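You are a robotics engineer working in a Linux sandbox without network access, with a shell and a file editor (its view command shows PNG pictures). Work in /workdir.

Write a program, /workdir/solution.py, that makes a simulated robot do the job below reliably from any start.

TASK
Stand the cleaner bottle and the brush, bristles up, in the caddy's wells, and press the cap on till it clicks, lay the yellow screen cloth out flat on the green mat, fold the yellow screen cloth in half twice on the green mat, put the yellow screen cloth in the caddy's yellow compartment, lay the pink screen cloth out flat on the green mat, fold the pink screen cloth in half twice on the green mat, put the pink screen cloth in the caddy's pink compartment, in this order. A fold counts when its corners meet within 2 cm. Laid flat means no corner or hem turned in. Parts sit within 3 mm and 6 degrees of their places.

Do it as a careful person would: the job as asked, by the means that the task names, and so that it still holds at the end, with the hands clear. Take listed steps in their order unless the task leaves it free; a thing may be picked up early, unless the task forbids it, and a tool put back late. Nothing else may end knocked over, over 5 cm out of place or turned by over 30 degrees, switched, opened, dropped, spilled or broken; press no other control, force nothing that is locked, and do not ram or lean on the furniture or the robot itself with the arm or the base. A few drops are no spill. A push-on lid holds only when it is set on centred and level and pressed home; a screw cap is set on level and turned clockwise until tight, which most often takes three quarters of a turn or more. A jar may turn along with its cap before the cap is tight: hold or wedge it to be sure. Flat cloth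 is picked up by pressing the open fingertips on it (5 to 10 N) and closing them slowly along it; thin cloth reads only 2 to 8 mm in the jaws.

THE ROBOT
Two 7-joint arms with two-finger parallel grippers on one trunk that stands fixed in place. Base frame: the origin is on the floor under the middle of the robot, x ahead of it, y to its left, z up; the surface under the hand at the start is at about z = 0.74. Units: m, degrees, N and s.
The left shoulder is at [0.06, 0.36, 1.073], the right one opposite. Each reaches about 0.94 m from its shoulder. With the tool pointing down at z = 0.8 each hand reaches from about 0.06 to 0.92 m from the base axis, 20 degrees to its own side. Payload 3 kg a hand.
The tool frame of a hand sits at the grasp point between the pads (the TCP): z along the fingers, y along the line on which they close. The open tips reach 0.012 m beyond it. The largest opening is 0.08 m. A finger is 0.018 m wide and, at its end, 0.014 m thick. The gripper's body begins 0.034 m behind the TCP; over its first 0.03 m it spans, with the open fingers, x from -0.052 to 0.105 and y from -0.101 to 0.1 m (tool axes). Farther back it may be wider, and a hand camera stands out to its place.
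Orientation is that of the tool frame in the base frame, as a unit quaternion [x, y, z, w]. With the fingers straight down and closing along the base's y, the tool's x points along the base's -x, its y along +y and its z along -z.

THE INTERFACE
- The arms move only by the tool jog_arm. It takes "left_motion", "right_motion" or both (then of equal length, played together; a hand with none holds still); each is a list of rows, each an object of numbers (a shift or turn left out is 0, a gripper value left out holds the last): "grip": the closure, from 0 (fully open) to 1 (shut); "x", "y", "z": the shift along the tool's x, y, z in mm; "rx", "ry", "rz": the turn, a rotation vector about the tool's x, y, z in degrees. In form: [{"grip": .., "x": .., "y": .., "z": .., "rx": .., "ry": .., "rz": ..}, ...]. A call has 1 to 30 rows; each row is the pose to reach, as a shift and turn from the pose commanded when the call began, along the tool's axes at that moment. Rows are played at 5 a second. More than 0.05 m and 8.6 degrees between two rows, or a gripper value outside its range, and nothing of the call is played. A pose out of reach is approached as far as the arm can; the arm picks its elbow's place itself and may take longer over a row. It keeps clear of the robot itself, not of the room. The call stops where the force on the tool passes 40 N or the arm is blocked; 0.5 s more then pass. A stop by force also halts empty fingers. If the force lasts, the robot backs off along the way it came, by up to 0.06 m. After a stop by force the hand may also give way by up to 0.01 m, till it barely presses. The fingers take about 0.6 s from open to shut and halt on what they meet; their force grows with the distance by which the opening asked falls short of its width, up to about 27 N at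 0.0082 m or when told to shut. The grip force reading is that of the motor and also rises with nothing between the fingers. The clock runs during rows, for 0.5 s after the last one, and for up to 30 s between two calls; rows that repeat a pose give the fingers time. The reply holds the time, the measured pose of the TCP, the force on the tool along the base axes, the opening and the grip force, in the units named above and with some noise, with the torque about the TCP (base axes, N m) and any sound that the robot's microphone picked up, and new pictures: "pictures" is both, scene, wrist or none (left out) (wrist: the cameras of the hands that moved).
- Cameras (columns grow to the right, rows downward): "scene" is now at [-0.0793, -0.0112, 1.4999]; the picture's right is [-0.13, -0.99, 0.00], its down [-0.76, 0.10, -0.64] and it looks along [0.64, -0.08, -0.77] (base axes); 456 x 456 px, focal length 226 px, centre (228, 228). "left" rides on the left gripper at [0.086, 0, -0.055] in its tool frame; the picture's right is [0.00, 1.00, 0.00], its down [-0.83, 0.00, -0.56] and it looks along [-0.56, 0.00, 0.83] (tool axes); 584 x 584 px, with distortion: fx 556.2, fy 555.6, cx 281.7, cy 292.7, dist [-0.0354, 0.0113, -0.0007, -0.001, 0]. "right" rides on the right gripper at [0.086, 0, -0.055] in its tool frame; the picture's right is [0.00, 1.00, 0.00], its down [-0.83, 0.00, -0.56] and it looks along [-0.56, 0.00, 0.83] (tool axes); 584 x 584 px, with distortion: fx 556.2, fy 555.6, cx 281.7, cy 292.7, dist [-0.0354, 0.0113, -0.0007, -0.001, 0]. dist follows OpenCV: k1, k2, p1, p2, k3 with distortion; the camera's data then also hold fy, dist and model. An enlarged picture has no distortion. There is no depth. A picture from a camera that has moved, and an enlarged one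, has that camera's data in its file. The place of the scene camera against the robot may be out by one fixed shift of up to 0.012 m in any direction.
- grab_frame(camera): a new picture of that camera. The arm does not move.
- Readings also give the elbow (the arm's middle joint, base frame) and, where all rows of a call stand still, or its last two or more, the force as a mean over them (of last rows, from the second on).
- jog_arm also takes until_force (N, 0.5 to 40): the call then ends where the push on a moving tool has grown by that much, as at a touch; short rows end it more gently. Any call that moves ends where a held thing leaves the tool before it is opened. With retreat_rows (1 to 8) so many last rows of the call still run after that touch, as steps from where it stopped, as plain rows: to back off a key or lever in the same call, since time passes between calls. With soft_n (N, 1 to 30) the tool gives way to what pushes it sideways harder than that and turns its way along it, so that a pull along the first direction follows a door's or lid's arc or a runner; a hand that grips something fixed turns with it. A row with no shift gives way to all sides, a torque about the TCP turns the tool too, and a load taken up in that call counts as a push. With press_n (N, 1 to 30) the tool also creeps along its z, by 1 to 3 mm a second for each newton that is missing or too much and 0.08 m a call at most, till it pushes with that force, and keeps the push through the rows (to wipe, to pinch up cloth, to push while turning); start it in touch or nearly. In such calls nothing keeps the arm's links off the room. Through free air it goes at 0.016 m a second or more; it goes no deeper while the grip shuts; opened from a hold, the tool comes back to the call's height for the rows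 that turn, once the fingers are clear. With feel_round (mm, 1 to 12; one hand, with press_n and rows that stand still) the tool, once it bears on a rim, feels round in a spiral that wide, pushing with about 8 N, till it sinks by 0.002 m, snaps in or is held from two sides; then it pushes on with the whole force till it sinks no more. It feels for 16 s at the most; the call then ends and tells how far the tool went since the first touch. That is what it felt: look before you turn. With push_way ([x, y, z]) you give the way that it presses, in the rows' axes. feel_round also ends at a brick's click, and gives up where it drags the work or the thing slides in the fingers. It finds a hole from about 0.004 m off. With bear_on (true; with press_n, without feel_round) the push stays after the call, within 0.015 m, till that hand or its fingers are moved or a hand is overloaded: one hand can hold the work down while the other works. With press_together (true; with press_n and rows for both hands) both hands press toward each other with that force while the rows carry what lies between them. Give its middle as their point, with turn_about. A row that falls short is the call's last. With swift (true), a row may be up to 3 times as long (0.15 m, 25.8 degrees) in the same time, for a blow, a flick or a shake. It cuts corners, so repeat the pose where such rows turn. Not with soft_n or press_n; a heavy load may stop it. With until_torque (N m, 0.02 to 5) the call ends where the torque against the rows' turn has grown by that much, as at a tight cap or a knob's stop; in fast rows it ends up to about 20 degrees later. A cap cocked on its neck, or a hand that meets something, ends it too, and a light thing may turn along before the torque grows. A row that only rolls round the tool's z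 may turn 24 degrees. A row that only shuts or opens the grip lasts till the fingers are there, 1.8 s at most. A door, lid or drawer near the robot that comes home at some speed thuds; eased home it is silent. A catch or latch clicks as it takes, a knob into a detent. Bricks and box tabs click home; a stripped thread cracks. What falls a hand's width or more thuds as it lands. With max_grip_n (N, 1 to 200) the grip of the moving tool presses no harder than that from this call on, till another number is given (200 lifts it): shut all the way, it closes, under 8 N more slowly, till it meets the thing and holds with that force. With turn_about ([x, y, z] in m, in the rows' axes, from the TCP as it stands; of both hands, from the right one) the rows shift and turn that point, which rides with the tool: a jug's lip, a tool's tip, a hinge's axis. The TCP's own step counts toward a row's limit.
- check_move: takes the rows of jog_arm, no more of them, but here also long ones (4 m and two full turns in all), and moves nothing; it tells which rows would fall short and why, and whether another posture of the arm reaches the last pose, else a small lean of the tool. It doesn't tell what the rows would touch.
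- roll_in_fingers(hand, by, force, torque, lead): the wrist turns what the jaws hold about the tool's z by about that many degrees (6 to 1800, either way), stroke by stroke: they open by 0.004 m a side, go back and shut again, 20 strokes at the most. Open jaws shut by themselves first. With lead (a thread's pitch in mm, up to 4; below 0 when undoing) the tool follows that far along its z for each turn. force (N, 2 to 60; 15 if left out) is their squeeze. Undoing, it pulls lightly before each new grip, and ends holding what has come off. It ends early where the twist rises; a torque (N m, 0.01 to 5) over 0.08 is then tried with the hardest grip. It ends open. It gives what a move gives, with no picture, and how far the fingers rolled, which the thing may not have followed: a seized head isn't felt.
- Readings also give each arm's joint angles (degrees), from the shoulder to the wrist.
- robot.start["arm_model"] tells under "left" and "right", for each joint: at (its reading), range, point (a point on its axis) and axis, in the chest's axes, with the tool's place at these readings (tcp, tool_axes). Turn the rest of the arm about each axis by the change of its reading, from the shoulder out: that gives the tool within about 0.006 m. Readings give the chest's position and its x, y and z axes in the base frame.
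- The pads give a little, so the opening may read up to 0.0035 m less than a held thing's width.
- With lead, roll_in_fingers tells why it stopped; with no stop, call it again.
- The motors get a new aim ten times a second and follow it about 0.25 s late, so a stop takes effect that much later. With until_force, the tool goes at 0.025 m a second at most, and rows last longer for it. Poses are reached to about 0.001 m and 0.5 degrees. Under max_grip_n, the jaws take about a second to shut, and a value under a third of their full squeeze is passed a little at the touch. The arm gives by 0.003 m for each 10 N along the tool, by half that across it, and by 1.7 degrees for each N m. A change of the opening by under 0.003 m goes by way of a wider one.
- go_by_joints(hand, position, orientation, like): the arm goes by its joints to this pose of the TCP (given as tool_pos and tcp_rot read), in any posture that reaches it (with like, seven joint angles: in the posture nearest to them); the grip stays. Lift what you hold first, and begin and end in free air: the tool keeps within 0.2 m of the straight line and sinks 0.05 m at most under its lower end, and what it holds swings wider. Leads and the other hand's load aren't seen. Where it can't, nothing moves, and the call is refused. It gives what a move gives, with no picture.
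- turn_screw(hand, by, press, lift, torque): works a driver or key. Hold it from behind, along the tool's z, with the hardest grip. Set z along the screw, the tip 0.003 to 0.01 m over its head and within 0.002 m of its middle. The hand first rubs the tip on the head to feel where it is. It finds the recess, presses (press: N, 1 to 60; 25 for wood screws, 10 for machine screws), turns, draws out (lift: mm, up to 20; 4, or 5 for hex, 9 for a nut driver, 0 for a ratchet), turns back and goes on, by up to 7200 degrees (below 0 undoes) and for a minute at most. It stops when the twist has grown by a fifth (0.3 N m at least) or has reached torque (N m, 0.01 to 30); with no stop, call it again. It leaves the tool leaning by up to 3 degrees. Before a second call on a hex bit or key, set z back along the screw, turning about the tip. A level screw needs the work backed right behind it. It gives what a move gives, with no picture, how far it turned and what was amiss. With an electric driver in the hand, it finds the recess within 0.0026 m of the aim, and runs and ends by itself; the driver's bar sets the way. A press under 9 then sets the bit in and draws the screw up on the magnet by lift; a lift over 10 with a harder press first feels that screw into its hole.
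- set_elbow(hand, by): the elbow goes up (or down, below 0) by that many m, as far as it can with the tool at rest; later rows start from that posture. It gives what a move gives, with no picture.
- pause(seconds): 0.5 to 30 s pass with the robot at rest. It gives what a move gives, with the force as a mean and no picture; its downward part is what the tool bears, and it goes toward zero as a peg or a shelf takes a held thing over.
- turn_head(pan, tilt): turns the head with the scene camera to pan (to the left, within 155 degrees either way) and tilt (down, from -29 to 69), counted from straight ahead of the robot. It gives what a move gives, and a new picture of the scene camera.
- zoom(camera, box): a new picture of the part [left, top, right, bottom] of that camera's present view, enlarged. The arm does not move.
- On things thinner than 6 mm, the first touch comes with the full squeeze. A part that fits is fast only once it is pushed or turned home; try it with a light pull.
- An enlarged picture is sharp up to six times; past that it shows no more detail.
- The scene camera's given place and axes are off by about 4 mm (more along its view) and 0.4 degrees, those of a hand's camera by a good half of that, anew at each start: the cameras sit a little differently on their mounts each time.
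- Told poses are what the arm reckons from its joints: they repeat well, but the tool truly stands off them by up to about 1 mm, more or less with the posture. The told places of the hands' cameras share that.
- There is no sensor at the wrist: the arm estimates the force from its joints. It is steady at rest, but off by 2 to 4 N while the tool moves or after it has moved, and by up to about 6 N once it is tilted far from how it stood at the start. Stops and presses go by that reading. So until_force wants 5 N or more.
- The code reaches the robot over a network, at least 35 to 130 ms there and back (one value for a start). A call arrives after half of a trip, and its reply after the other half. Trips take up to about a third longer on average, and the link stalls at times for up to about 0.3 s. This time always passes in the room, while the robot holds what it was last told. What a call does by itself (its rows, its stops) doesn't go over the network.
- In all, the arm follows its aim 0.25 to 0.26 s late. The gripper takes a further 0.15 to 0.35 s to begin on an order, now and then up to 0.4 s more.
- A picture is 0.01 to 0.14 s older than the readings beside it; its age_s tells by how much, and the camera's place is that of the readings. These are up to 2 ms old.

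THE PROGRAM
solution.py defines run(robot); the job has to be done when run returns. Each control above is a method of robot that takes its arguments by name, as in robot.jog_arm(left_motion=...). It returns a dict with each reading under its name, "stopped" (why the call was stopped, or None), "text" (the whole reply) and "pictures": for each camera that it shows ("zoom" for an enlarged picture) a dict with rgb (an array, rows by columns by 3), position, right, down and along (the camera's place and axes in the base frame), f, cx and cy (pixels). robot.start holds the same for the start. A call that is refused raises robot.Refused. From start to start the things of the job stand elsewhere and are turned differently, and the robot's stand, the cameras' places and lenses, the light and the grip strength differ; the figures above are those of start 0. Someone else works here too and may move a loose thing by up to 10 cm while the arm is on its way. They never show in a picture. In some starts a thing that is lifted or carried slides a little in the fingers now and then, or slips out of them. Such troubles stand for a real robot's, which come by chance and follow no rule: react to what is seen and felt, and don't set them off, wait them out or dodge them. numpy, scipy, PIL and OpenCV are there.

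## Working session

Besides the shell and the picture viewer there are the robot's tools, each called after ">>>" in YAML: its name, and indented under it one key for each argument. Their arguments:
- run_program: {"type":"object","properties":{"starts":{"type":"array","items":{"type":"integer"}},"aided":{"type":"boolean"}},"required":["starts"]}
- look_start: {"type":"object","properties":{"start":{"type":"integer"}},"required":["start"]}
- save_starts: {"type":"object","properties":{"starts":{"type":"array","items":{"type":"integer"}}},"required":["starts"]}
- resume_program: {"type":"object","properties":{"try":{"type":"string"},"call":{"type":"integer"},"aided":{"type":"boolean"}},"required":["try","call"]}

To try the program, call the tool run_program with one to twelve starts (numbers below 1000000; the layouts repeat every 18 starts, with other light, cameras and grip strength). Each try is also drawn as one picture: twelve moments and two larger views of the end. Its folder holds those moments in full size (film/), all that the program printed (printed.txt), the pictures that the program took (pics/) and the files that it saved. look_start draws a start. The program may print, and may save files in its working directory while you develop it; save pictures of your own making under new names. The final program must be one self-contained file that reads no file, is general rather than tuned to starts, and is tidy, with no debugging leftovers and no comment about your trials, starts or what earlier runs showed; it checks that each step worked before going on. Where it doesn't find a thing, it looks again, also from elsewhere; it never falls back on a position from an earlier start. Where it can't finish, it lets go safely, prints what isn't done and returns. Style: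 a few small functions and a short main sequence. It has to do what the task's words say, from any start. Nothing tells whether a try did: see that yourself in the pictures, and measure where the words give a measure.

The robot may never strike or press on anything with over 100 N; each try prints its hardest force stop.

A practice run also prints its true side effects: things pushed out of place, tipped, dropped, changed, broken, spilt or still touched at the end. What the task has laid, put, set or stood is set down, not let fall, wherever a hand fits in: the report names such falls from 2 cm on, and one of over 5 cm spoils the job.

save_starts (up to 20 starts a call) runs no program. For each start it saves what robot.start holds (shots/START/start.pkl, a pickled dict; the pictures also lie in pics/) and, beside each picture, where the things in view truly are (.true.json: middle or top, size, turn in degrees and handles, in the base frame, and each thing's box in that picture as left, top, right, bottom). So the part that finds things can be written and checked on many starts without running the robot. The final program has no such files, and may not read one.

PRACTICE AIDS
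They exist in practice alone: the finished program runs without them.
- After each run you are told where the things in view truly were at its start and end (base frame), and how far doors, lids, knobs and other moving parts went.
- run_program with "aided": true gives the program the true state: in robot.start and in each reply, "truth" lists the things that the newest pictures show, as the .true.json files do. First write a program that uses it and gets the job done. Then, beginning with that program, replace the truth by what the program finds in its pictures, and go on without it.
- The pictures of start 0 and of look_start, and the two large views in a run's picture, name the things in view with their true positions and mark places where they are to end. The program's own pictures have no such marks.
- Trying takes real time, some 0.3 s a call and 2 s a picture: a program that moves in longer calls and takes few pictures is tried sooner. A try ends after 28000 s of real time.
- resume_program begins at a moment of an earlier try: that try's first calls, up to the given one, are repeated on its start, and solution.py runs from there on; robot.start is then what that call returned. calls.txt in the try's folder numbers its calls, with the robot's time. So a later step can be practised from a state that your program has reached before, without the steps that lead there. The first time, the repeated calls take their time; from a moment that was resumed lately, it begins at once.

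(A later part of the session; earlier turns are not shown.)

>>> run_program:
  starts: [127,129,130,131,132,133,134,135,137,139,143,151]
  aided: true

```text
start 127: the program ran to its end; ended at 821 s after 322 calls; force stops 6, the hardest at 40 N; side effects: none; picture: runs/087_start127/film.png
truly, at the start (base frame, m): cleaning caddy middle [0.597, -0.235, 0.758], turned -82.0 degrees; screen cleaner bottle middle [0.547, -0.242, 0.803], turned -82.0 degrees; dusting brush middle [0.638, -0.168, 0.791], turned -82.0 degrees; bottle cap middle [0.444, -0.191, 0.76], turned 98.0 degrees; yellow screen cloth middle [0.438, 0.358, 0.758], its own corners [[0.378, 0.289, 0.741], [0.427, 0.364, 0.741], [0.484, 0.458, 0.741], [0.521, 0.385, 0.753]], 21% lying open; green mat top [0.557, -0.075, 0.74], turned -90.0 degrees; caddy's yellow compartment top [0.497, -0.222, 0.744], turned -82.0 degrees; pink screen cloth middle [0.72, 0.359, 0.76], its own corners [[0.653, 0.307, 0.777], [0.654, 0.413, 0.741], [0.693, 0.491, 0.765], [0.781, 0.287, 0.759]], 30% lying open; caddy's pink compartment top [0.689, -0.194, 0.744], turned -82.0 degrees; orange t-shirt middle [0.521, -0.546, 0.793], its own corners (two of the hem, then the upper outer ends) [[0.641, -0.526, 0.795], [0.637, -0.591, 0.79], [0.55, -0.617, 0.791], [0.555, -0.475, 0.793]], the middle of its top edge [0.646, -0.547, 0.789], 28% lying open; folded orange t-shirt middle [0.53, -0.553, 0.771], turned -89.0 degrees; folded orange t-shirt middle [0.539, -0.548, 0.75], turned -91.0 degrees
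truly, at the end (base frame, m): cleaning caddy middle [0.597, -0.235, 0.758], turned -82.0 degrees; screen cleaner bottle middle [0.532, -0.343, 0.803], turned -80.0 degrees; dusting brush middle [0.641, -0.327, 0.791], turned -22.0 degrees; bottle cap middle [0.532, -0.343, 0.853], turned 148.0 degrees; yellow screen cloth middle [0.495, -0.221, 0.748], its own corners [[0.427, -0.15, 0.745], [0.422, -0.158, 0.746], [0.42, -0.155, 0.747], [0.429, -0.163, 0.76]], 27% lying open; green mat top [0.557, -0.075, 0.74], turned -90.0 degrees; caddy's yellow compartment top [0.497, -0.222, 0.744], turned -82.0 degrees; pink screen cloth middle [0.688, -0.189, 0.748], its own corners [[0.761, -0.255, 0.749], [0.761, -0.244, 0.745], [0.764, -0.252, 0.746], [0.768, -0.253, 0.748]], 27% lying open; caddy's pink compartment top [0.689, -0.194, 0.744], turned -82.0 degrees

start 129: the program ran to its end; ended at 1166 s after 461 calls; force stops 3, the hardest at 40 N; side effects: none; picture: runs/087_start129/film.png
truly, at the start (base frame, m): cleaning caddy middle [0.591, -0.241, 0.758], turned -90.0 degrees; screen cleaner bottle middle [0.541, -0.241, 0.803], turned -90.0 degrees; dusting brush middle [0.641, -0.181, 0.791], turned -90.0 degrees; bottle cap middle [0.446, -0.176, 0.76], turned 90.0 degrees; yellow screen cloth middle [0.489, 0.358, 0.758], its own corners [[0.429, 0.288, 0.741], [0.477, 0.364, 0.741], [0.534, 0.458, 0.741], [0.571, 0.385, 0.753]], 21% lying open; green mat top [0.607, -0.075, 0.74], turned -90.0 degrees; caddy's yellow compartment top [0.494, -0.214, 0.744], turned -90.0 degrees; pink screen cloth middle [0.725, 0.354, 0.761], its own corners [[0.634, 0.305, 0.741], [0.67, 0.413, 0.742], [0.682, 0.453, 0.769], [0.799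, 0.278, 0.767]], 27% lying open; caddy's pink compartment top [0.688, -0.214, 0.744], turned -90.0 degrees; orange t-shirt middle [0.57, -0.547, 0.793], its own corners (two of the hem, then the upper outer ends) [[0.691, -0.526, 0.795], [0.687, -0.591, 0.79], [0.6, -0.618, 0.791], [0.605, -0.475, 0.793]], the middle of its top edge [0.696, -0.547, 0.789], 28% lying open; folded orange t-shirt middle [0.58, -0.553, 0.771], turned -89.0 degrees; folded orange t-shirt middle [0.588, -0.548, 0.75], turned -91.0 degrees
truly, at the end (base frame, m): cleaning caddy middle [0.591, -0.241, 0.758], turned -90.0 degrees; screen cleaner bottle middle [0.512, -0.339, 0.803], turned -90.0 degrees; dusting brush middle [0.622, -0.338, 0.791], turned -30.0 degrees; bottle cap middle [0.512, -0.339, 0.853], turned 30.0 degrees; yellow screen cloth middle [0.493, -0.213, 0.748], its own corners [[0.427, -0.14, 0.747], [0.431, -0.143, 0.745], [0.429, -0.138, 0.749], [0.426, -0.139, 0.748]], 26% lying open; green mat top [0.607, -0.075, 0.74], turned -90.0 degrees; caddy's yellow compartment top [0.494, -0.214, 0.744], turned -90.0 degrees; pink screen cloth middle [0.488, 0.018, 0.752], its own corners [[0.549, -0.019, 0.741], [0.543, -0.016, 0.741], [0.53, -0.023, 0.741], [0.485, 0.006, 0.741]], 21% lying open; caddy's pink compartment top [0.688, -0.214, 0.744], turned -90.0 degrees
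Stopped: time cap. Not done: folding the pink cloth and putting it away

start 130: the program ran to its end; ended at 1001 s after 403 calls; force stops 2, the hardest at 40 N; side effects: none; picture: runs/087_start130/film.png
truly, at the start (base frame, m): cleaning caddy middle [0.638, -0.298, 0.758], turned -96.0 degrees; screen cleaner bottle middle [0.588, -0.292, 0.803], turned -96.0 degrees; dusting brush middle [0.694, -0.244, 0.791], turned -96.0 degrees; bottle cap middle [0.501, -0.217, 0.76], turned 84.0 degrees; yellow screen cloth middle [0.489, 0.308, 0.758], its own corners [[0.429, 0.238, 0.741], [0.477, 0.314, 0.741], [0.534, 0.408, 0.741], [0.571, 0.335, 0.753]], 21% lying open; green mat top [0.607, -0.125, 0.74], turned -90.0 degrees; caddy's yellow compartment top [0.545, -0.26, 0.744], turned -96.0 degrees; pink screen cloth middle [0.725, 0.304, 0.761], its own corners [[0.634, 0.255, 0.741], [0.67, 0.363, 0.742], [0.682, 0.403, 0.769], [0.799, 0.228, 0.767]], 27% lying open; caddy's pink compartment top [0.737, -0.282, 0.744], turned -96.0 degrees; orange t-shirt middle [0.57, -0.597, 0.793], its own corners (two of the hem, then the upper outer ends) [[0.691, -0.576, 0.795], [0.687, -0.641, 0.79], [0.6, -0.668, 0.791], [0.605, -0.525, 0.793]], the middle of its top edge [0.696, -0.597, 0.789], 28% lying open; folded orange t-shirt middle [0.58, -0.603, 0.771], turned -89.0 degrees; folded orange t-shirt middle [0.588, -0.598, 0.75], turned -91.0 degrees
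truly, at the end (base frame, m): cleaning caddy middle [0.639, -0.298, 0.758], turned -96.0 degrees; screen cleaner bottle middle [0.549, -0.386, 0.803], turned -99.0 degrees; dusting brush middle [0.658, -0.399, 0.791], turned -47.0 degrees; bottle cap middle [0.549, -0.386, 0.853], turned 34.0 degrees; yellow screen cloth middle [0.54, -0.256, 0.75], its own corners [[0.482, -0.183, 0.748], [0.479, -0.186, 0.749], [0.49, -0.175, 0.745], [0.483, -0.182, 0.747]], 26% lying open; green mat top [0.607, -0.125, 0.74], turned -90.0 degrees; caddy's yellow compartment top [0.545, -0.26, 0.744], turned -96.0 degrees; pink screen cloth middle [0.745, -0.277, 0.749], its own corners [[0.799, -0.361, 0.747], [0.794, -0.354, 0.745], [0.795, -0.364, 0.747], [0.804, -0.349, 0.747]], 26% lying open; caddy's pink compartment top [0.738, -0.282, 0.744], turned -96.0 degrees; orange t-shirt middle [0.57, -0.597, 0.793], its own corners (two of the hem, then the upper outer ends) [[0.691, -0.576, 0.795], [0.687, -0.641, 0.79], [0.6, -0.668, 0.791], [0.605, -0.525, 0.793]], the middle of its top edge [0.696, -0.597, 0.789], 28% lying open

start 131: the program ran to its end; ended at 1157 s after 436 calls; force stops 4, the hardest at 40 N; side effects: none; picture: runs/087_start131/film.png
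truly, at the start (base frame, m): cleaning caddy middle [0.726, -0.244, 0.758], turned -95.0 degrees; screen cleaner bottle middle [0.676, -0.24, 0.803], turned -95.0 degrees; dusting brush middle [0.781, -0.188, 0.791], turned -95.0 degrees; bottle cap middle [0.587, -0.167, 0.76], turned 85.0 degrees; yellow screen cloth middle [0.588, 0.358, 0.758], its own corners [[0.528, 0.289, 0.741], [0.577, 0.364, 0.741], [0.634, 0.458, 0.741], [0.671, 0.385, 0.753]], 21% lying open; green mat top [0.707, -0.075, 0.74], turned -90.0 degrees; caddy's yellow compartment top [0.631, -0.209, 0.744], turned -95.0 degrees; pink screen cloth middle [0.825, 0.354, 0.761], its own corners [[0.734, 0.305, 0.741], [0.769, 0.413, 0.742], [0.782, 0.454, 0.769], [0.898, 0.278, 0.767]], 27% lying open; caddy's pink compartment top [0.825, -0.225, 0.744], turned -95.0 degrees; orange t-shirt middle [0.671, -0.546, 0.793], its own corners (two of the hem, then the upper outer ends) [[0.791, -0.526, 0.795], [0.787, -0.591, 0.79], [0.7, -0.617, 0.791], [0.705, -0.475, 0.793]], the middle of its top edge [0.796, -0.547, 0.789], 28% lying open; folded orange t-shirt middle [0.68, -0.553, 0.771], turned -89.0 degrees; folded orange t-shirt middle [0.689, -0.548, 0.75], turned -91.0 degrees
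truly, at the end (base frame, m): cleaning caddy middle [0.726, -0.244, 0.758], turned -95.0 degrees; screen cleaner bottle middle [0.639, -0.334, 0.803], turned -95.0 degrees; dusting brush middle [0.748, -0.344, 0.791], turned -47.0 degrees; bottle cap middle [0.639, -0.334, 0.853], turned 145.0 degrees; yellow screen cloth middle [0.627, -0.204, 0.749], its own corners [[0.57, -0.122, 0.746], [0.569, -0.128, 0.745], [0.58, -0.12, 0.745], [0.574, -0.142, 0.77]], 27% lying open; green mat top [0.707, -0.075, 0.74], turned -90.0 degrees; caddy's yellow compartment top [0.631, -0.209, 0.744], turned -95.0 degrees; pink screen cloth middle [0.554, 0.172, 0.754], its own corners [[0.579, 0.161, 0.757], [0.53, 0.308, 0.741], [0.662, 0.135, 0.741], [0.569, -0.007, 0.745]], 35% lying open; caddy's pink compartment top [0.825, -0.225, 0.744], turned -95.0 degrees
Stopped: time cap. Not done: folding the pink cloth and putting it away

start 132: the program ran to its end; ended at 1034 s after 406 calls; force stops 4, the hardest at 40 N; side effects: none; picture: runs/087_start132/film.png
truly, at the start (base frame, m): cleaning caddy middle [0.636, -0.284, 0.758], turned -89.0 degrees; screen cleaner bottle middle [0.586, -0.285, 0.803], turned -89.0 degrees; dusting brush middle [0.685, -0.223, 0.791], turned -89.0 degrees; bottle cap middle [0.49, -0.222, 0.76], turned 91.0 degrees; yellow screen cloth middle [0.538, 0.308, 0.758], its own corners [[0.478, 0.239, 0.741], [0.527, 0.314, 0.741], [0.584, 0.408, 0.741], [0.621, 0.335, 0.753]], 21% lying open; green mat top [0.657, -0.125, 0.74], turned -90.0 degrees; caddy's yellow compartment top [0.538, -0.259, 0.744], turned -89.0 degrees; pink screen cloth middle [0.819, 0.345, 0.759], its own corners [[0.737, 0.296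, 0.775], [0.736, 0.402, 0.741], [0.779, 0.456, 0.768], [0.885, 0.268, 0.752]], 30% lying open; caddy's pink compartment top [0.732, -0.255, 0.744], turned -89.0 degrees; orange t-shirt middle [0.621, -0.596, 0.793], its own corners (two of the hem, then the upper outer ends) [[0.741, -0.576, 0.795], [0.737, -0.641, 0.79], [0.65, -0.667, 0.791], [0.655, -0.525, 0.793]], the middle of its top edge [0.746, -0.597, 0.789], 28% lying open
truly, at the end (base frame, m): cleaning caddy middle [0.636, -0.285, 0.758], turned -89.0 degrees; screen cleaner bottle middle [0.558, -0.384, 0.803], turned -89.0 degrees; dusting brush middle [0.667, -0.382, 0.791], turned -29.0 degrees; bottle cap middle [0.558, -0.384, 0.853], turned 31.0 degrees; yellow screen cloth middle [0.534, -0.257, 0.751], its own corners [[0.466, -0.189, 0.747], [0.47, -0.2, 0.745], [0.47, -0.179, 0.748], [0.465, -0.183, 0.748]], 26% lying open; green mat top [0.657, -0.125, 0.74], turned -90.0 degrees; caddy's yellow compartment top [0.538, -0.259, 0.744], turned -89.0 degrees; pink screen cloth middle [0.728, -0.255, 0.752], its own corners [[0.793, -0.322, 0.755], [0.805, -0.318, 0.746], [0.803, -0.319, 0.745], [0.795, -0.305, 0.745]], 27% lying open; caddy's pink compartment top [0.732, -0.256, 0.744], turned -89.0 degrees; orange t-shirt middle [0.621, -0.596, 0.793], its own corners (two of the hem, then the upper outer ends) [[0.741, -0.576, 0.795], [0.737, -0.641, 0.79], [0.65, -0.667, 0.791], [0.655, -0.525, 0.793]], the middle of its top edge [0.746, -0.597, 0.789], 28% lying open

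start 133: the program ran to its end; ended at 417 s after 104 calls; force stops 1, the hardest at 40 N; side effects: none; picture: runs/087_start133/film.png
truly, at the start (base frame, m): cleaning caddy middle [0.521, -0.233, 0.758], turned -89.0 degrees; screen cleaner bottle middle [0.471, -0.234, 0.803], turned -89.0 degrees; dusting brush middle [0.57, -0.172, 0.791], turned -89.0 degrees; bottle cap middle [0.375, -0.17, 0.76], turned 91.0 degrees; yellow screen cloth middle [0.388, 0.358, 0.758], its own corners [[0.328, 0.289, 0.741], [0.377, 0.364, 0.741], [0.434, 0.458, 0.741], [0.471, 0.385, 0.753]], 21% lying open; green mat top [0.507, -0.075, 0.74], turned -90.0 degrees; caddy's yellow compartment top [0.424, -0.207, 0.744], turned -89.0 degrees; pink screen cloth middle [0.702, 0.387, 0.757], its own corners [[0.633, 0.277, 0.742], [0.615, 0.44, 0.741], [0.643, 0.466, 0.742], [0.766, 0.389, 0.741]], 38% lying open; caddy's pink compartment top [0.618, -0.204, 0.744], turned -89.0 degrees; orange t-shirt middle [0.471, -0.547, 0.793], its own corners (two of the hem, then the upper outer ends) [[0.591, -0.526, 0.795], [0.587, -0.591, 0.79], [0.5, -0.617, 0.791], [0.505, -0.475, 0.793]], the middle of its top edge [0.596, -0.547, 0.789], 28% lying open
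truly, at the end (base frame, m): cleaning caddy middle [0.522, -0.233, 0.758], turned -89.0 degrees; screen cleaner bottle middle [0.444, -0.332, 0.803], turned -164.0 degrees; dusting brush middle [0.554, -0.33, 0.791], turned -29.0 degrees; bottle cap middle [0.406, -0.151, 0.757], turned 90.0 degrees; yellow screen cloth middle [0.388, 0.358, 0.758], its own corners [[0.328, 0.289, 0.741], [0.377, 0.364, 0.741], [0.434, 0.458, 0.741], [0.471, 0.385, 0.753]], 21% lying open; green mat top [0.507, -0.075, 0.74], turned -90.0 degrees; caddy's yellow compartment top [0.425, -0.208, 0.744], turned -89.0 degrees; pink screen cloth middle [0.702, 0.387, 0.757], its own corners [[0.633, 0.277, 0.742], [0.615, 0.44, 0.741], [0.643, 0.466, 0.742], [0.766, 0.389, 0.741]], 38% lying open; caddy's pink compartment top [0.619, -0.204, 0.744], turned -89.0 degrees
Stopped: the cap does not click on. Not done: pressing the cap on; folding the yellow cloth and putting it away; folding the pink cloth and putting it away

start 134: the program ran to its end; ended at 863 s after 342 calls; force stops 7, the hardest at 40 N; side effects: none; picture: runs/087_start134/film.png
truly, at the start (base frame, m): cleaning caddy middle [0.7, -0.334, 0.758], turned -85.0 degrees; screen cleaner bottle middle [0.651, -0.339, 0.803], turned -85.0 degrees; dusting brush middle [0.745, -0.27, 0.791], turned -85.0 degrees; bottle cap middle [0.55, -0.282, 0.76], turned 95.0 degrees; yellow screen cloth middle [0.538, 0.258, 0.758], its own corners [[0.478, 0.189, 0.741], [0.527, 0.264, 0.741], [0.584, 0.358, 0.741], [0.621, 0.285, 0.753]], 21% lying open; green mat top [0.657, -0.175, 0.74], turned -90.0 degrees; caddy's yellow compartment top [0.602, -0.316, 0.744], turned -85.0 degrees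; pink screen cloth middle [0.775, 0.254, 0.761], its own corners [[0.684, 0.205, 0.741], [0.72, 0.313, 0.742], [0.732, 0.354, 0.769], [0.849, 0.178, 0.767]], 27% lying open; caddy's pink compartment top [0.795, -0.299, 0.744], turned -85.0 degrees; orange t-shirt middle [0.621, -0.646, 0.793], its own corners (two of the hem, then the upper outer ends) [[0.741, -0.626, 0.795], [0.737, -0.691, 0.79], [0.65, -0.717, 0.791], [0.655, -0.575, 0.793]], the middle of its top edge [0.746, -0.647, 0.789], 28% lying open; folded orange t-shirt middle [0.63, -0.653, 0.771], turned -89.0 degrees; folded orange t-shirt middle [0.639, -0.648, 0.75], turned -91.0 degrees
truly, at the end (base frame, m): cleaning caddy middle [0.699, -0.334, 0.758], turned -85.0 degrees; screen cleaner bottle middle [0.628, -0.439, 0.803], turned -85.0 degrees; dusting brush middle [0.737, -0.43, 0.791], turned -25.0 degrees; bottle cap middle [0.628, -0.439, 0.853], turned 35.0 degrees; yellow screen cloth middle [0.596, -0.309, 0.748], its own corners [[0.528, -0.234, 0.747], [0.525, -0.251, 0.75], [0.537, -0.232, 0.745], [0.529, -0.239, 0.745]], 26% lying open; green mat top [0.657, -0.175, 0.74], turned -90.0 degrees; caddy's yellow compartment top [0.6, -0.316, 0.744], turned -85.0 degrees; pink screen cloth middle [0.793, -0.295, 0.748], its own corners [[0.858, -0.365, 0.745], [0.863, -0.362, 0.746], [0.862, -0.369, 0.747], [0.856, -0.364, 0.759]], 27% lying open; caddy's pink compartment top [0.793, -0.299, 0.744], turned -85.0 degrees; orange t-shirt middle [0.621, -0.646, 0.793], its own corners (two of the hem, then the upper outer ends) [[0.741, -0.626, 0.795], [0.737, -0.691, 0.79], [0.65, -0.717, 0.791], [0.655, -0.575, 0.793]], the middle of its top edge [0.746, -0.647, 0.789], 28% lying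 open

start 135: the program ran to its end; ended at 810 s after 309 calls; force stops 9, the hardest at 40 N; side effects: none; picture: runs/087_start135/film.png
truly, at the start (base frame, m): cleaning caddy middle [0.605, -0.295, 0.758], turned -93.0 degrees; screen cleaner bottle middle [0.555, -0.293, 0.803], turned -93.0 degrees; dusting brush middle [0.658, -0.238, 0.791], turned -93.0 degrees; bottle cap middle [0.464, -0.224, 0.76], turned 87.0 degrees; yellow screen cloth middle [0.488, 0.308, 0.758], its own corners [[0.428, 0.239, 0.741], [0.477, 0.314, 0.741], [0.534, 0.408, 0.741], [0.571, 0.335, 0.753]], 21% lying open; green mat top [0.607, -0.125, 0.74], turned -90.0 degrees; caddy's yellow compartment top [0.51, -0.264, 0.744], turned -93.0 degrees; pink screen cloth middle [0.725, 0.304, 0.761], its own corners [[0.634, 0.255, 0.741], [0.67, 0.363, 0.742], [0.682, 0.404, 0.769], [0.798, 0.228, 0.767]], 27% lying open; caddy's pink compartment top [0.704, -0.273, 0.744], turned -93.0 degrees; orange t-shirt middle [0.571, -0.596, 0.793], its own corners (two of the hem, then the upper outer ends) [[0.691, -0.576, 0.795], [0.687, -0.641, 0.79], [0.6, -0.667, 0.791], [0.605, -0.525, 0.793]], the middle of its top edge [0.696, -0.597, 0.789], 28% lying open
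truly, at the end (base frame, m): cleaning caddy middle [0.601, -0.305, 0.758], turned -90.0 degrees; screen cleaner bottle middle [0.521, -0.402, 0.803], turned -90.0 degrees; dusting brush middle [0.631, -0.402, 0.791], turned -40.0 degrees; bottle cap middle [0.521, -0.402, 0.853], turned 149.0 degrees; yellow screen cloth middle [0.502, -0.271, 0.748], its own corners [[0.439, -0.194, 0.747], [0.443, -0.214, 0.75], [0.447, -0.19, 0.745], [0.44, -0.195, 0.746]], 27% lying open; green mat top [0.607, -0.125, 0.74], turned -90.0 degrees; caddy's yellow compartment top [0.504, -0.278, 0.744], turned -90.0 degrees; pink screen cloth middle [0.697, -0.272, 0.752], its own corners [[0.769, -0.334, 0.746], [0.771, -0.329, 0.745], [0.758, -0.345, 0.745], [0.768, -0.33, 0.748]], 25% lying open; caddy's pink compartment top [0.698, -0.278, 0.744], turned -90.0 degrees; orange t-shirt middle [0.571, -0.596, 0.793], its own corners (two of the hem, then the upper outer ends) [[0.691, -0.576, 0.795], [0.687, -0.641, 0.79], [0.6, -0.667, 0.791], [0.605, -0.525, 0.793]], the middle of its top edge [0.696, -0.597, 0.789], 28% lying open

start 137: the program ran to its end; ended at 867 s after 340 calls; force stops 2, the hardest at 40 N; side effects: none; picture: runs/087_start137/film.png
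truly, at the start (base frame, m): cleaning caddy middle [0.591, -0.297, 0.758], turned -91.0 degrees; screen cleaner bottle middle [0.541, -0.297, 0.803], turned -91.0 degrees; dusting brush middle [0.642, -0.238, 0.791], turned -91.0 degrees; bottle cap middle [0.447, -0.23, 0.76], turned 89.0 degrees; yellow screen cloth middle [0.488, 0.308, 0.758], its own corners [[0.428, 0.239, 0.741], [0.477, 0.314, 0.741], [0.534, 0.408, 0.741], [0.571, 0.335, 0.753]], 21% lying open; green mat top [0.607, -0.125, 0.74], turned -90.0 degrees; caddy's yellow compartment top [0.494, -0.269, 0.744], turned -91.0 degrees; pink screen cloth middle [0.78, 0.312, 0.757], its own corners [[0.734, 0.241, 0.776], [0.727, 0.384, 0.741], [0.773, 0.438, 0.769], [0.853, 0.269, 0.741]], 31% lying open; caddy's pink compartment top [0.688, -0.272, 0.744], turned -91.0 degrees
truly, at the end (base frame, m): cleaning caddy middle [0.59, -0.298, 0.758], turned -91.0 degrees; screen cleaner bottle middle [0.509, -0.394, 0.803], turned -91.0 degrees; dusting brush middle [0.618, -0.396, 0.791], turned -41.0 degrees; bottle cap middle [0.509, -0.394, 0.853], turned 149.0 degrees; yellow screen cloth middle [0.492, -0.263, 0.749], its own corners [[0.431, -0.185, 0.75], [0.428, -0.192, 0.752], [0.439, -0.181, 0.745], [0.431, -0.19, 0.748]], 27% lying open; green mat top [0.607, -0.125, 0.74], turned -90.0 degrees; caddy's yellow compartment top [0.494, -0.269, 0.744], turned -91.0 degrees; pink screen cloth middle [0.685, -0.264, 0.751], its own corners [[0.749, -0.339, 0.753], [0.752, -0.311, 0.745], [0.756, -0.333, 0.745], [0.756, -0.333, 0.747]], 27% lying open; caddy's pink compartment top [0.688, -0.272, 0.744], turned -91.0 degrees; orange t-shirt middle [0.571, -0.596, 0.793], its own corners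 (two of the hem, then the upper outer ends) [[0.691, -0.576, 0.795], [0.687, -0.641, 0.79], [0.6, -0.667, 0.791], [0.605, -0.525, 0.793]], the middle of its top edge [0.696, -0.597, 0.789], 28% lying open

start 139: the program ran to its end; ended at 568 s after 233 calls; force stops 4, the hardest at 40 N; side effects: none; picture: runs/087_start139/film.png
truly, at the start (base frame, m): cleaning caddy middle [0.727, -0.235, 0.758], turned -80.0 degrees; screen cleaner bottle middle [0.678, -0.244, 0.803], turned -80.0 degrees; dusting brush middle [0.766, -0.168, 0.791], turned -80.0 degrees; bottle cap middle [0.573, -0.195, 0.76], turned 100.0 degrees; yellow screen cloth middle [0.589, 0.358, 0.758], its own corners [[0.529, 0.288, 0.741], [0.577, 0.364, 0.741], [0.634, 0.458, 0.741], [0.671, 0.385, 0.753]], 21% lying open; green mat top [0.707, -0.075, 0.74], turned -90.0 degrees; caddy's yellow compartment top [0.627, -0.225, 0.744], turned -80.0 degrees; pink screen cloth middle [0.825, 0.354, 0.761], its own corners [[0.734, 0.305, 0.741], [0.77, 0.413, 0.742], [0.782, 0.453, 0.769], [0.899, 0.278, 0.767]], 27% lying open; caddy's pink compartment top [0.818, -0.193, 0.744], turned -80.0 degrees; orange t-shirt middle [0.67, -0.547, 0.793], its own corners (two of the hem, then the upper outer ends) [[0.791, -0.526, 0.795], [0.787, -0.591, 0.79], [0.7, -0.618, 0.791], [0.705, -0.475, 0.793]], the middle of its top edge [0.796, -0.547, 0.789], 28% lying open; folded orange t-shirt middle [0.68, -0.553, 0.771], turned -89.0 degrees; folded orange t-shirt middle [0.688, -0.548, 0.75], turned -91.0 degrees
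truly, at the end (base frame, m): cleaning caddy middle [0.727, -0.236, 0.758], turned -80.0 degrees; screen cleaner bottle middle [0.664, -0.344, 0.803], turned -80.0 degrees; dusting brush middle [0.773, -0.327, 0.791], turned -21.0 degrees; bottle cap middle [0.664, -0.344, 0.853], turned 149.0 degrees; yellow screen cloth middle [0.627, -0.217, 0.748], its own corners [[0.548, -0.159, 0.748], [0.549, -0.163, 0.75], [0.555, -0.15, 0.745], [0.55, -0.159, 0.747]], 27% lying open; green mat top [0.707, -0.075, 0.74], turned -90.0 degrees; caddy's yellow compartment top [0.627, -0.225, 0.744], turned -80.0 degrees; pink screen cloth middle [0.817, -0.186, 0.748], its own corners [[0.894, -0.246, 0.746], [0.898, -0.241, 0.747], [0.891, -0.249, 0.755], [0.889, -0.244, 0.745]], 27% lying open; caddy's pink compartment top [0.818, -0.193, 0.744], turned -80.0 degrees; orange t-shirt middle [0.67, -0.547, 0.793], its own corners (two of the hem, then the upper outer ends) [[0.791, -0.526, 0.795], [0.787, -0.591, 0.79], [0.7, -0.618, 0.791], [0.705, -0.475, 0.793]], the middle of its top edge [0.796, -0.547, 0.789], 28% lying open

start 143: the program ran to its end; ended at 1032 s after 398 calls; force stops 5, the hardest at 40 N; side effects: none; picture: runs/087_start143/film.png
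truly, at the start (base frame, m): cleaning caddy middle [0.58, -0.352, 0.758], turned -83.0 degrees; screen cleaner bottle middle [0.53, -0.358, 0.803], turned -83.0 degrees; dusting brush middle [0.623, -0.287, 0.791], turned -83.0 degrees; bottle cap middle [0.429, -0.304, 0.76], turned 97.0 degrees; yellow screen cloth middle [0.439, 0.258, 0.758], its own corners [[0.379, 0.188, 0.741], [0.427, 0.264, 0.741], [0.484, 0.358, 0.741], [0.521, 0.285, 0.753]], 21% lying open; green mat top [0.557, -0.175, 0.74], turned -90.0 degrees; caddy's yellow compartment top [0.481, -0.336, 0.744], turned -83.0 degrees; pink screen cloth middle [0.723, 0.239, 0.758], its own corners [[0.637, 0.207, 0.777], [0.686, 0.326, 0.741], [0.74, 0.366, 0.744], [0.777, 0.154, 0.741]], 32% lying open; caddy's pink compartment top [0.673, -0.314, 0.744], turned -83.0 degrees
truly, at the end (base frame, m): cleaning caddy middle [0.581, -0.352, 0.758], turned -83.0 degrees; screen cleaner bottle middle [0.513, -0.458, 0.803], turned -83.0 degrees; dusting brush middle [0.622, -0.445, 0.791], turned -24.0 degrees; bottle cap middle [0.513, -0.458, 0.853], turned 146.0 degrees; yellow screen cloth middle [0.48, -0.329, 0.749], its own corners [[0.411, -0.256, 0.75], [0.413, -0.266, 0.753], [0.42, -0.256, 0.745], [0.411, -0.264, 0.75]], 26% lying open; green mat top [0.557, -0.175, 0.74], turned -90.0 degrees; caddy's yellow compartment top [0.481, -0.336, 0.744], turned -83.0 degrees; pink screen cloth middle [0.676, -0.308, 0.749], its own corners [[0.733, -0.39, 0.749], [0.749, -0.369, 0.748], [0.75, -0.371, 0.75], [0.747, -0.372, 0.752]], 28% lying open; caddy's pink compartment top [0.674, -0.314, 0.744], turned -83.0 degrees; orange t-shirt middle [0.52, -0.647, 0.793], its own corners (two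 of the hem, then the upper outer ends) [[0.641, -0.626, 0.795], [0.637, -0.691, 0.79], [0.55, -0.718, 0.791], [0.555, -0.575, 0.793]], the middle of its top edge [0.646, -0.647, 0.789], 28% lying open

start 151: the program ran to its end; ended at 694 s after 288 calls; force stops 0; side effects: none; picture: runs/087_start151/film.png
truly, at the start (base frame, m): cleaning caddy middle [0.521, -0.233, 0.758], turned -89.0 degrees; screen cleaner bottle middle [0.471, -0.234, 0.803], turned -89.0 degrees; dusting brush middle [0.57, -0.172, 0.791], turned -89.0 degrees; bottle cap middle [0.375, -0.17, 0.76], turned 91.0 degrees; yellow screen cloth middle [0.388, 0.358, 0.758], its own corners [[0.328, 0.289, 0.741], [0.377, 0.364, 0.741], [0.434, 0.458, 0.741], [0.471, 0.385, 0.753]], 21% lying open; green mat top [0.507, -0.075, 0.74], turned -90.0 degrees; caddy's yellow compartment top [0.424, -0.207, 0.744], turned -89.0 degrees; pink screen cloth middle [0.702, 0.387, 0.757], its own corners [[0.633, 0.277, 0.742], [0.615, 0.44, 0.741], [0.643, 0.466, 0.742], [0.766, 0.389, 0.741]], 38% lying open; caddy's pink compartment top [0.618, -0.204, 0.744], turned -89.0 degrees
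truly, at the end (base frame, m): cleaning caddy middle [0.52, -0.234, 0.758], turned -89.0 degrees; screen cleaner bottle middle [0.441, -0.332, 0.803], turned -89.0 degrees; dusting brush middle [0.551, -0.331, 0.791], turned -28.0 degrees; bottle cap middle [0.441, -0.332, 0.853], turned 31.0 degrees; yellow screen cloth middle [0.417, -0.204, 0.75], its own corners [[0.359, -0.128, 0.745], [0.351, -0.137, 0.752], [0.35, -0.132, 0.747], [0.352, -0.136, 0.745]], 26% lying open; green mat top [0.507, -0.075, 0.74], turned -90.0 degrees; caddy's yellow compartment top [0.423, -0.208, 0.744], turned -89.0 degrees; pink screen cloth middle [0.614, -0.206, 0.753], its own corners [[0.677, -0.279, 0.749], [0.681, -0.275, 0.746], [0.678, -0.276, 0.745], [0.674, -0.255, 0.745]], 24% lying open; caddy's pink compartment top [0.617, -0.205, 0.744], turned -89.0 degrees; orange t-shirt middle [0.471, -0.547, 0.793], its own corners (two of the hem, then the upper outer ends) [[0.591, -0.526, 0.795], [0.587, -0.591, 0.79], [0.5, -0.617, 0.791], [0.505, -0.475, 0.793]], the middle of its top edge [0.596, -0.547, 0.789], 28% lying open
```

```bash
cd /workdir; python3 dev/stows2.py 087 | sort -k3,3; python3 dev/stows.py 087 | cut -c1-190
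```

```text
127 26 p [[-1,2],[-2,-2],[1,-7]]        [[-1,7],[-3,3],[-11,2]]        12 corners at [163 -39] caddy 8 [0.597, -0.235] top 0.761
130 38 p [[-3,0],[3,-3],[4,-10]]        [[-16,7],[-3,4],[-10,-2]]      17 corners at [164 -42] caddy -6 [0.639, -0.298] top 0.767
132 33 p [[-2,5],[0,0],[1,-6]]          [[-4,12],[-3,10],[-17,2]]      20 corners at [162 -34] caddy 1 [0.636, -0.285] top 0.766
134 30 p [[5,5],[3,1],[5,-6]]           [[6,6],[-1,7],[1,2]]           15 corners at [157 -45] caddy 5 [0.699, -0.334] top 0.764
135 26 p [[-2,1],[-2,2],[4,-9]]         [[4,1],[-1,3],[15,-10]]        21 corners at [165 -30] caddy 0 [0.601, -0.305] top 0.77
137 28 p [[-4,1],[0,-2],[-2,-7]]        [[-6,7],[-6,7],[-28,3]]        29 corners at [164 -28] caddy -1 [0.59, -0.298] top 0.766
139 18 p [[0,3],[-1,-2],[3,-7]]         [[-7,8],[-2,3],[-5,-1]]        13 corners at [162 -38] caddy 10 [0.727, -0.236] top 0.761
143 33 p [[-1,0],[0,-5],[4,-13]]        [[-1,3],[-3,2],[16,-16]]       26 corners at [160 -43] caddy 7 [0.581, -0.352] top 0.77
151 22 p [[-2,0],[0,-4],[1,-12]]        [[-4,4],[-3,1],[-24,-3]]       25 corners at [157 -40] caddy 1 [0.52, -0.234] top 0.771
127 13 y [[6,5],[7,3],[12,-7]]          [[10,9],[6,7],[14,0]]          20 corners at [-160  102] caddy 8 [0.597, -0.235] top 0.762
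129 19 y [[-1,1],[0,-3],[4,-9]]         [[-1,3],[-2,2],[-5,-2]]        7 corners at [-163  101] caddy 0 [0.591, -0.241] top 0.76
130 17 y [[-4,1],[-1,-4],[5,-9]]        [[3,-3],[4,-4],[13,-10]]       16 corners at [-167  100] caddy -6 [0.639, -0.298] top 0.77
131 36 y [[11,8],[12,6],[14,-4]]        [[20,6],[14,6],[22,-4]]        34 corners at [-162  102] caddy -5 [0.726, -0.244] top 0.77
132 13 y [[-2,4],[-3,1],[-1,-5]]        [[-4,5],[-10,4],[-21,0]]       21 corners at [-167  100] caddy 1 [0.636, -0.285] top 0.775
134 21 y [[2,2],[3,-12],[-1,-3]]        [[17,-4],[18,-14],[12,-5]]     23 corners at [-160  109] caddy 5 [0.699, -0.334] top 0.773
135 11 y [[1,3],[4,1],[7,-6]]           [[20,4],[19,3],[24,-4]]        25 corners at [-159  107] caddy 0 [0.601, -0.305] top 0.765
137 15 y [[-2,-1],[-1,-4],[5,-11]]      [[7,-3],[2,-3],[11,-11]]       17 corners at [-160  108] caddy -1 [0.59, -0.298] top 0.766
139  9 y [[0,1],[0,-2],[7,-11]]         [[4,0],[4,-2],[12,-8]]         15 corners at [-160  108] caddy 10 [0.727, -0.236] top 0.762
143 21 y [[0,3],[-4,-4],[5,-14]]        [[11,1],[2,2],[10,-8]]         15 corners at [-155  111] caddy 7 [0.581, -0.352] top 0.765
151 10 y [[0,1],[1,-4],[6,-11]]         [[5,1],[1,-1],[9,-8]]          14 corners at [-165  104] caddy 1 [0.52, -0.234] top 0.767
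127 13 y mat 21 [154, 150, 146, 154] 7 | shut 20 w4.9 | caddy 20 [[4,7,-5],[-3,-2,-4],[-5,3,-3],[4,-8,10]] top 0.762 [179, 167, 153, 169] 19
127 26 p mat 9 [149, 148, 149, 151] 3 | shut 9 w4.9 | caddy 12 [[2,7,-2],[0,-1,-1],[-4,-3,1],[4,-4,2]] top 0.761 [148, 168, 157, 168] 5
129 19 y mat 10 [153, 152, 149, 154] 4 | shut 10 w4.9 | caddy 7 [[3,-3,-2],[-1,0,0],[-2,1,1],[1,2,2]] top 0.76 [173, 167, 169, 167] 15
130 17 y mat 13 [155, 152, 148, 154] 6 | shut 14 w5.0 | caddy 16 [[5,8,-2],[-1,-1,0],[-2,-2,1],[-4,-5,2]] top 0.77 [146, 138, 166, 191] 15
130 38 p mat 12 [152, 150, 148, 152] 3 | shut 12 w4.5 | caddy 17 [[4,3,-1],[-1,-4,1],[2,-7,1],[-5,9,1]] top 0.767 [157, 167, 153, 145] 12
131 36 y mat 30 [155, 152, 149, 154] 6 | shut 29 w4.8 | caddy 34 [[-4,0,-7],[6,9,-7],[-4,6,-6],[2,-14,18]] top 0.77 [147, 181, 176, 149] 12
132 13 y mat 10 [150, 147, 146, 153] 3 | shut 9 w4.9 | caddy 21 [[2,-12,-2],[-2,-1,0],[2,9,1],[-3,5,1]] top 0.775 [151, 173, 174, 145] 14
132 33 p mat 13 [150, 148, 147, 150] 5 | shut 13 w4.9 | caddy 20 [[4,11,-3],[-4,-3,-3],[-6,-2,-2],[6,-6,7]] top 0.766 [154, 167, 157, 168] 8
134 21 y mat 14 [152, 151, 149, 155] 4 | shut 14 w4.6 | caddy 23 [[-1,0,-2],[8,6,-2],[-2,5,0],[-6,-12,3]] top 0.773 [147, 139, 168, 178] 12
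134 30 p mat 15 [151, 150, 150, 154] 3 | shut 16 w4.8 | caddy 15 [[2,0,-4],[-3,3,-3],[-2,-4,-2],[4,1,10]] top 0.764 [149, 155, 160, 155] 13
135 11 y mat 11 [154, 152, 149, 154] 5 | shut 11 w5.0 | caddy 25 [[5,8,-2],[-2,3,-1],[-3,4,0],[1,-16,3]] top 0.765 [149, 174, 175, 149] 18
135 26 p mat 11 [153, 151, 147, 152] 5 | shut 12 w4.8 | caddy 21 [[-5,6,-1],[8,-10,-1],[-3,1,0],[-2,5,2]] top 0.77 [147, 168, 154, 168] 14
137 15 y mat 12 [153, 151, 148, 153] 4 | shut 12 w4.9 | caddy 17 [[7,6,-4],[-1,-3,-1],[-1,2,1],[-4,-5,3]] top 0.766 [147, 173, 176, 146] 16
137 28 p mat 11 [151, 147, 146, 154] 3 | shut 11 w4.9 | caddy 29 [[1,18,-2],[-3,-4,-2],[-3,-4,0],[4,-10,6]] top 0.766 [167, 153, 167, 148] 7
139 9 y mat 14 [156, 150, 147, 152] 8 | shut 14 w4.9 | caddy 15 [[6,7,-2],[0,-1,0],[-2,-1,1],[-2,-5,3]] top 0.762 [150, 170, 179, 168] 10
139 18 p mat 12 [149, 149, 148, 152] 3 | shut 12 w4.8 | caddy 13 [[4,2,-3],[-1,-1,-2],[-6,3,-1],[3,-4,7]] top 0.761 [148, 167, 155, 168] 9
143 21 y mat 18 [155, 153, 150, 153] 6 | shut 18 w4.8 | caddy 15 [[7,4,-5],[-2,5,0],[-3,-4,0],[-2,-6,3]] top 0.765 [141, 164, 177, 170] 18
143 33 p mat 14 [152, 151, 148, 152] 3 | shut 14 w4.8 | caddy 26 [[-5,5,-2],[14,-13,-1],[-5,3,0],[-2,3,2]] top 0.77 [147, 163, 183, 156] 28
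151 10 y mat 15 [155, 150, 149, 153] 6 | shut 14 w5.3 | caddy 14 [[6,5,-2],[-1,-3,-2],[-3,1,0],[-2,-4,5]] top 0.767 [174, 145, 159, 173] 18
151 22 p mat 13 [151, 149, 147, 153] 3 | shut 14 w4.9 | caddy 25 [[3,16,-1],[-1,-5,-1],[-4,-4,0],[0,-8,3]] top 0.771 [161, 139, 147, 151] 12
```

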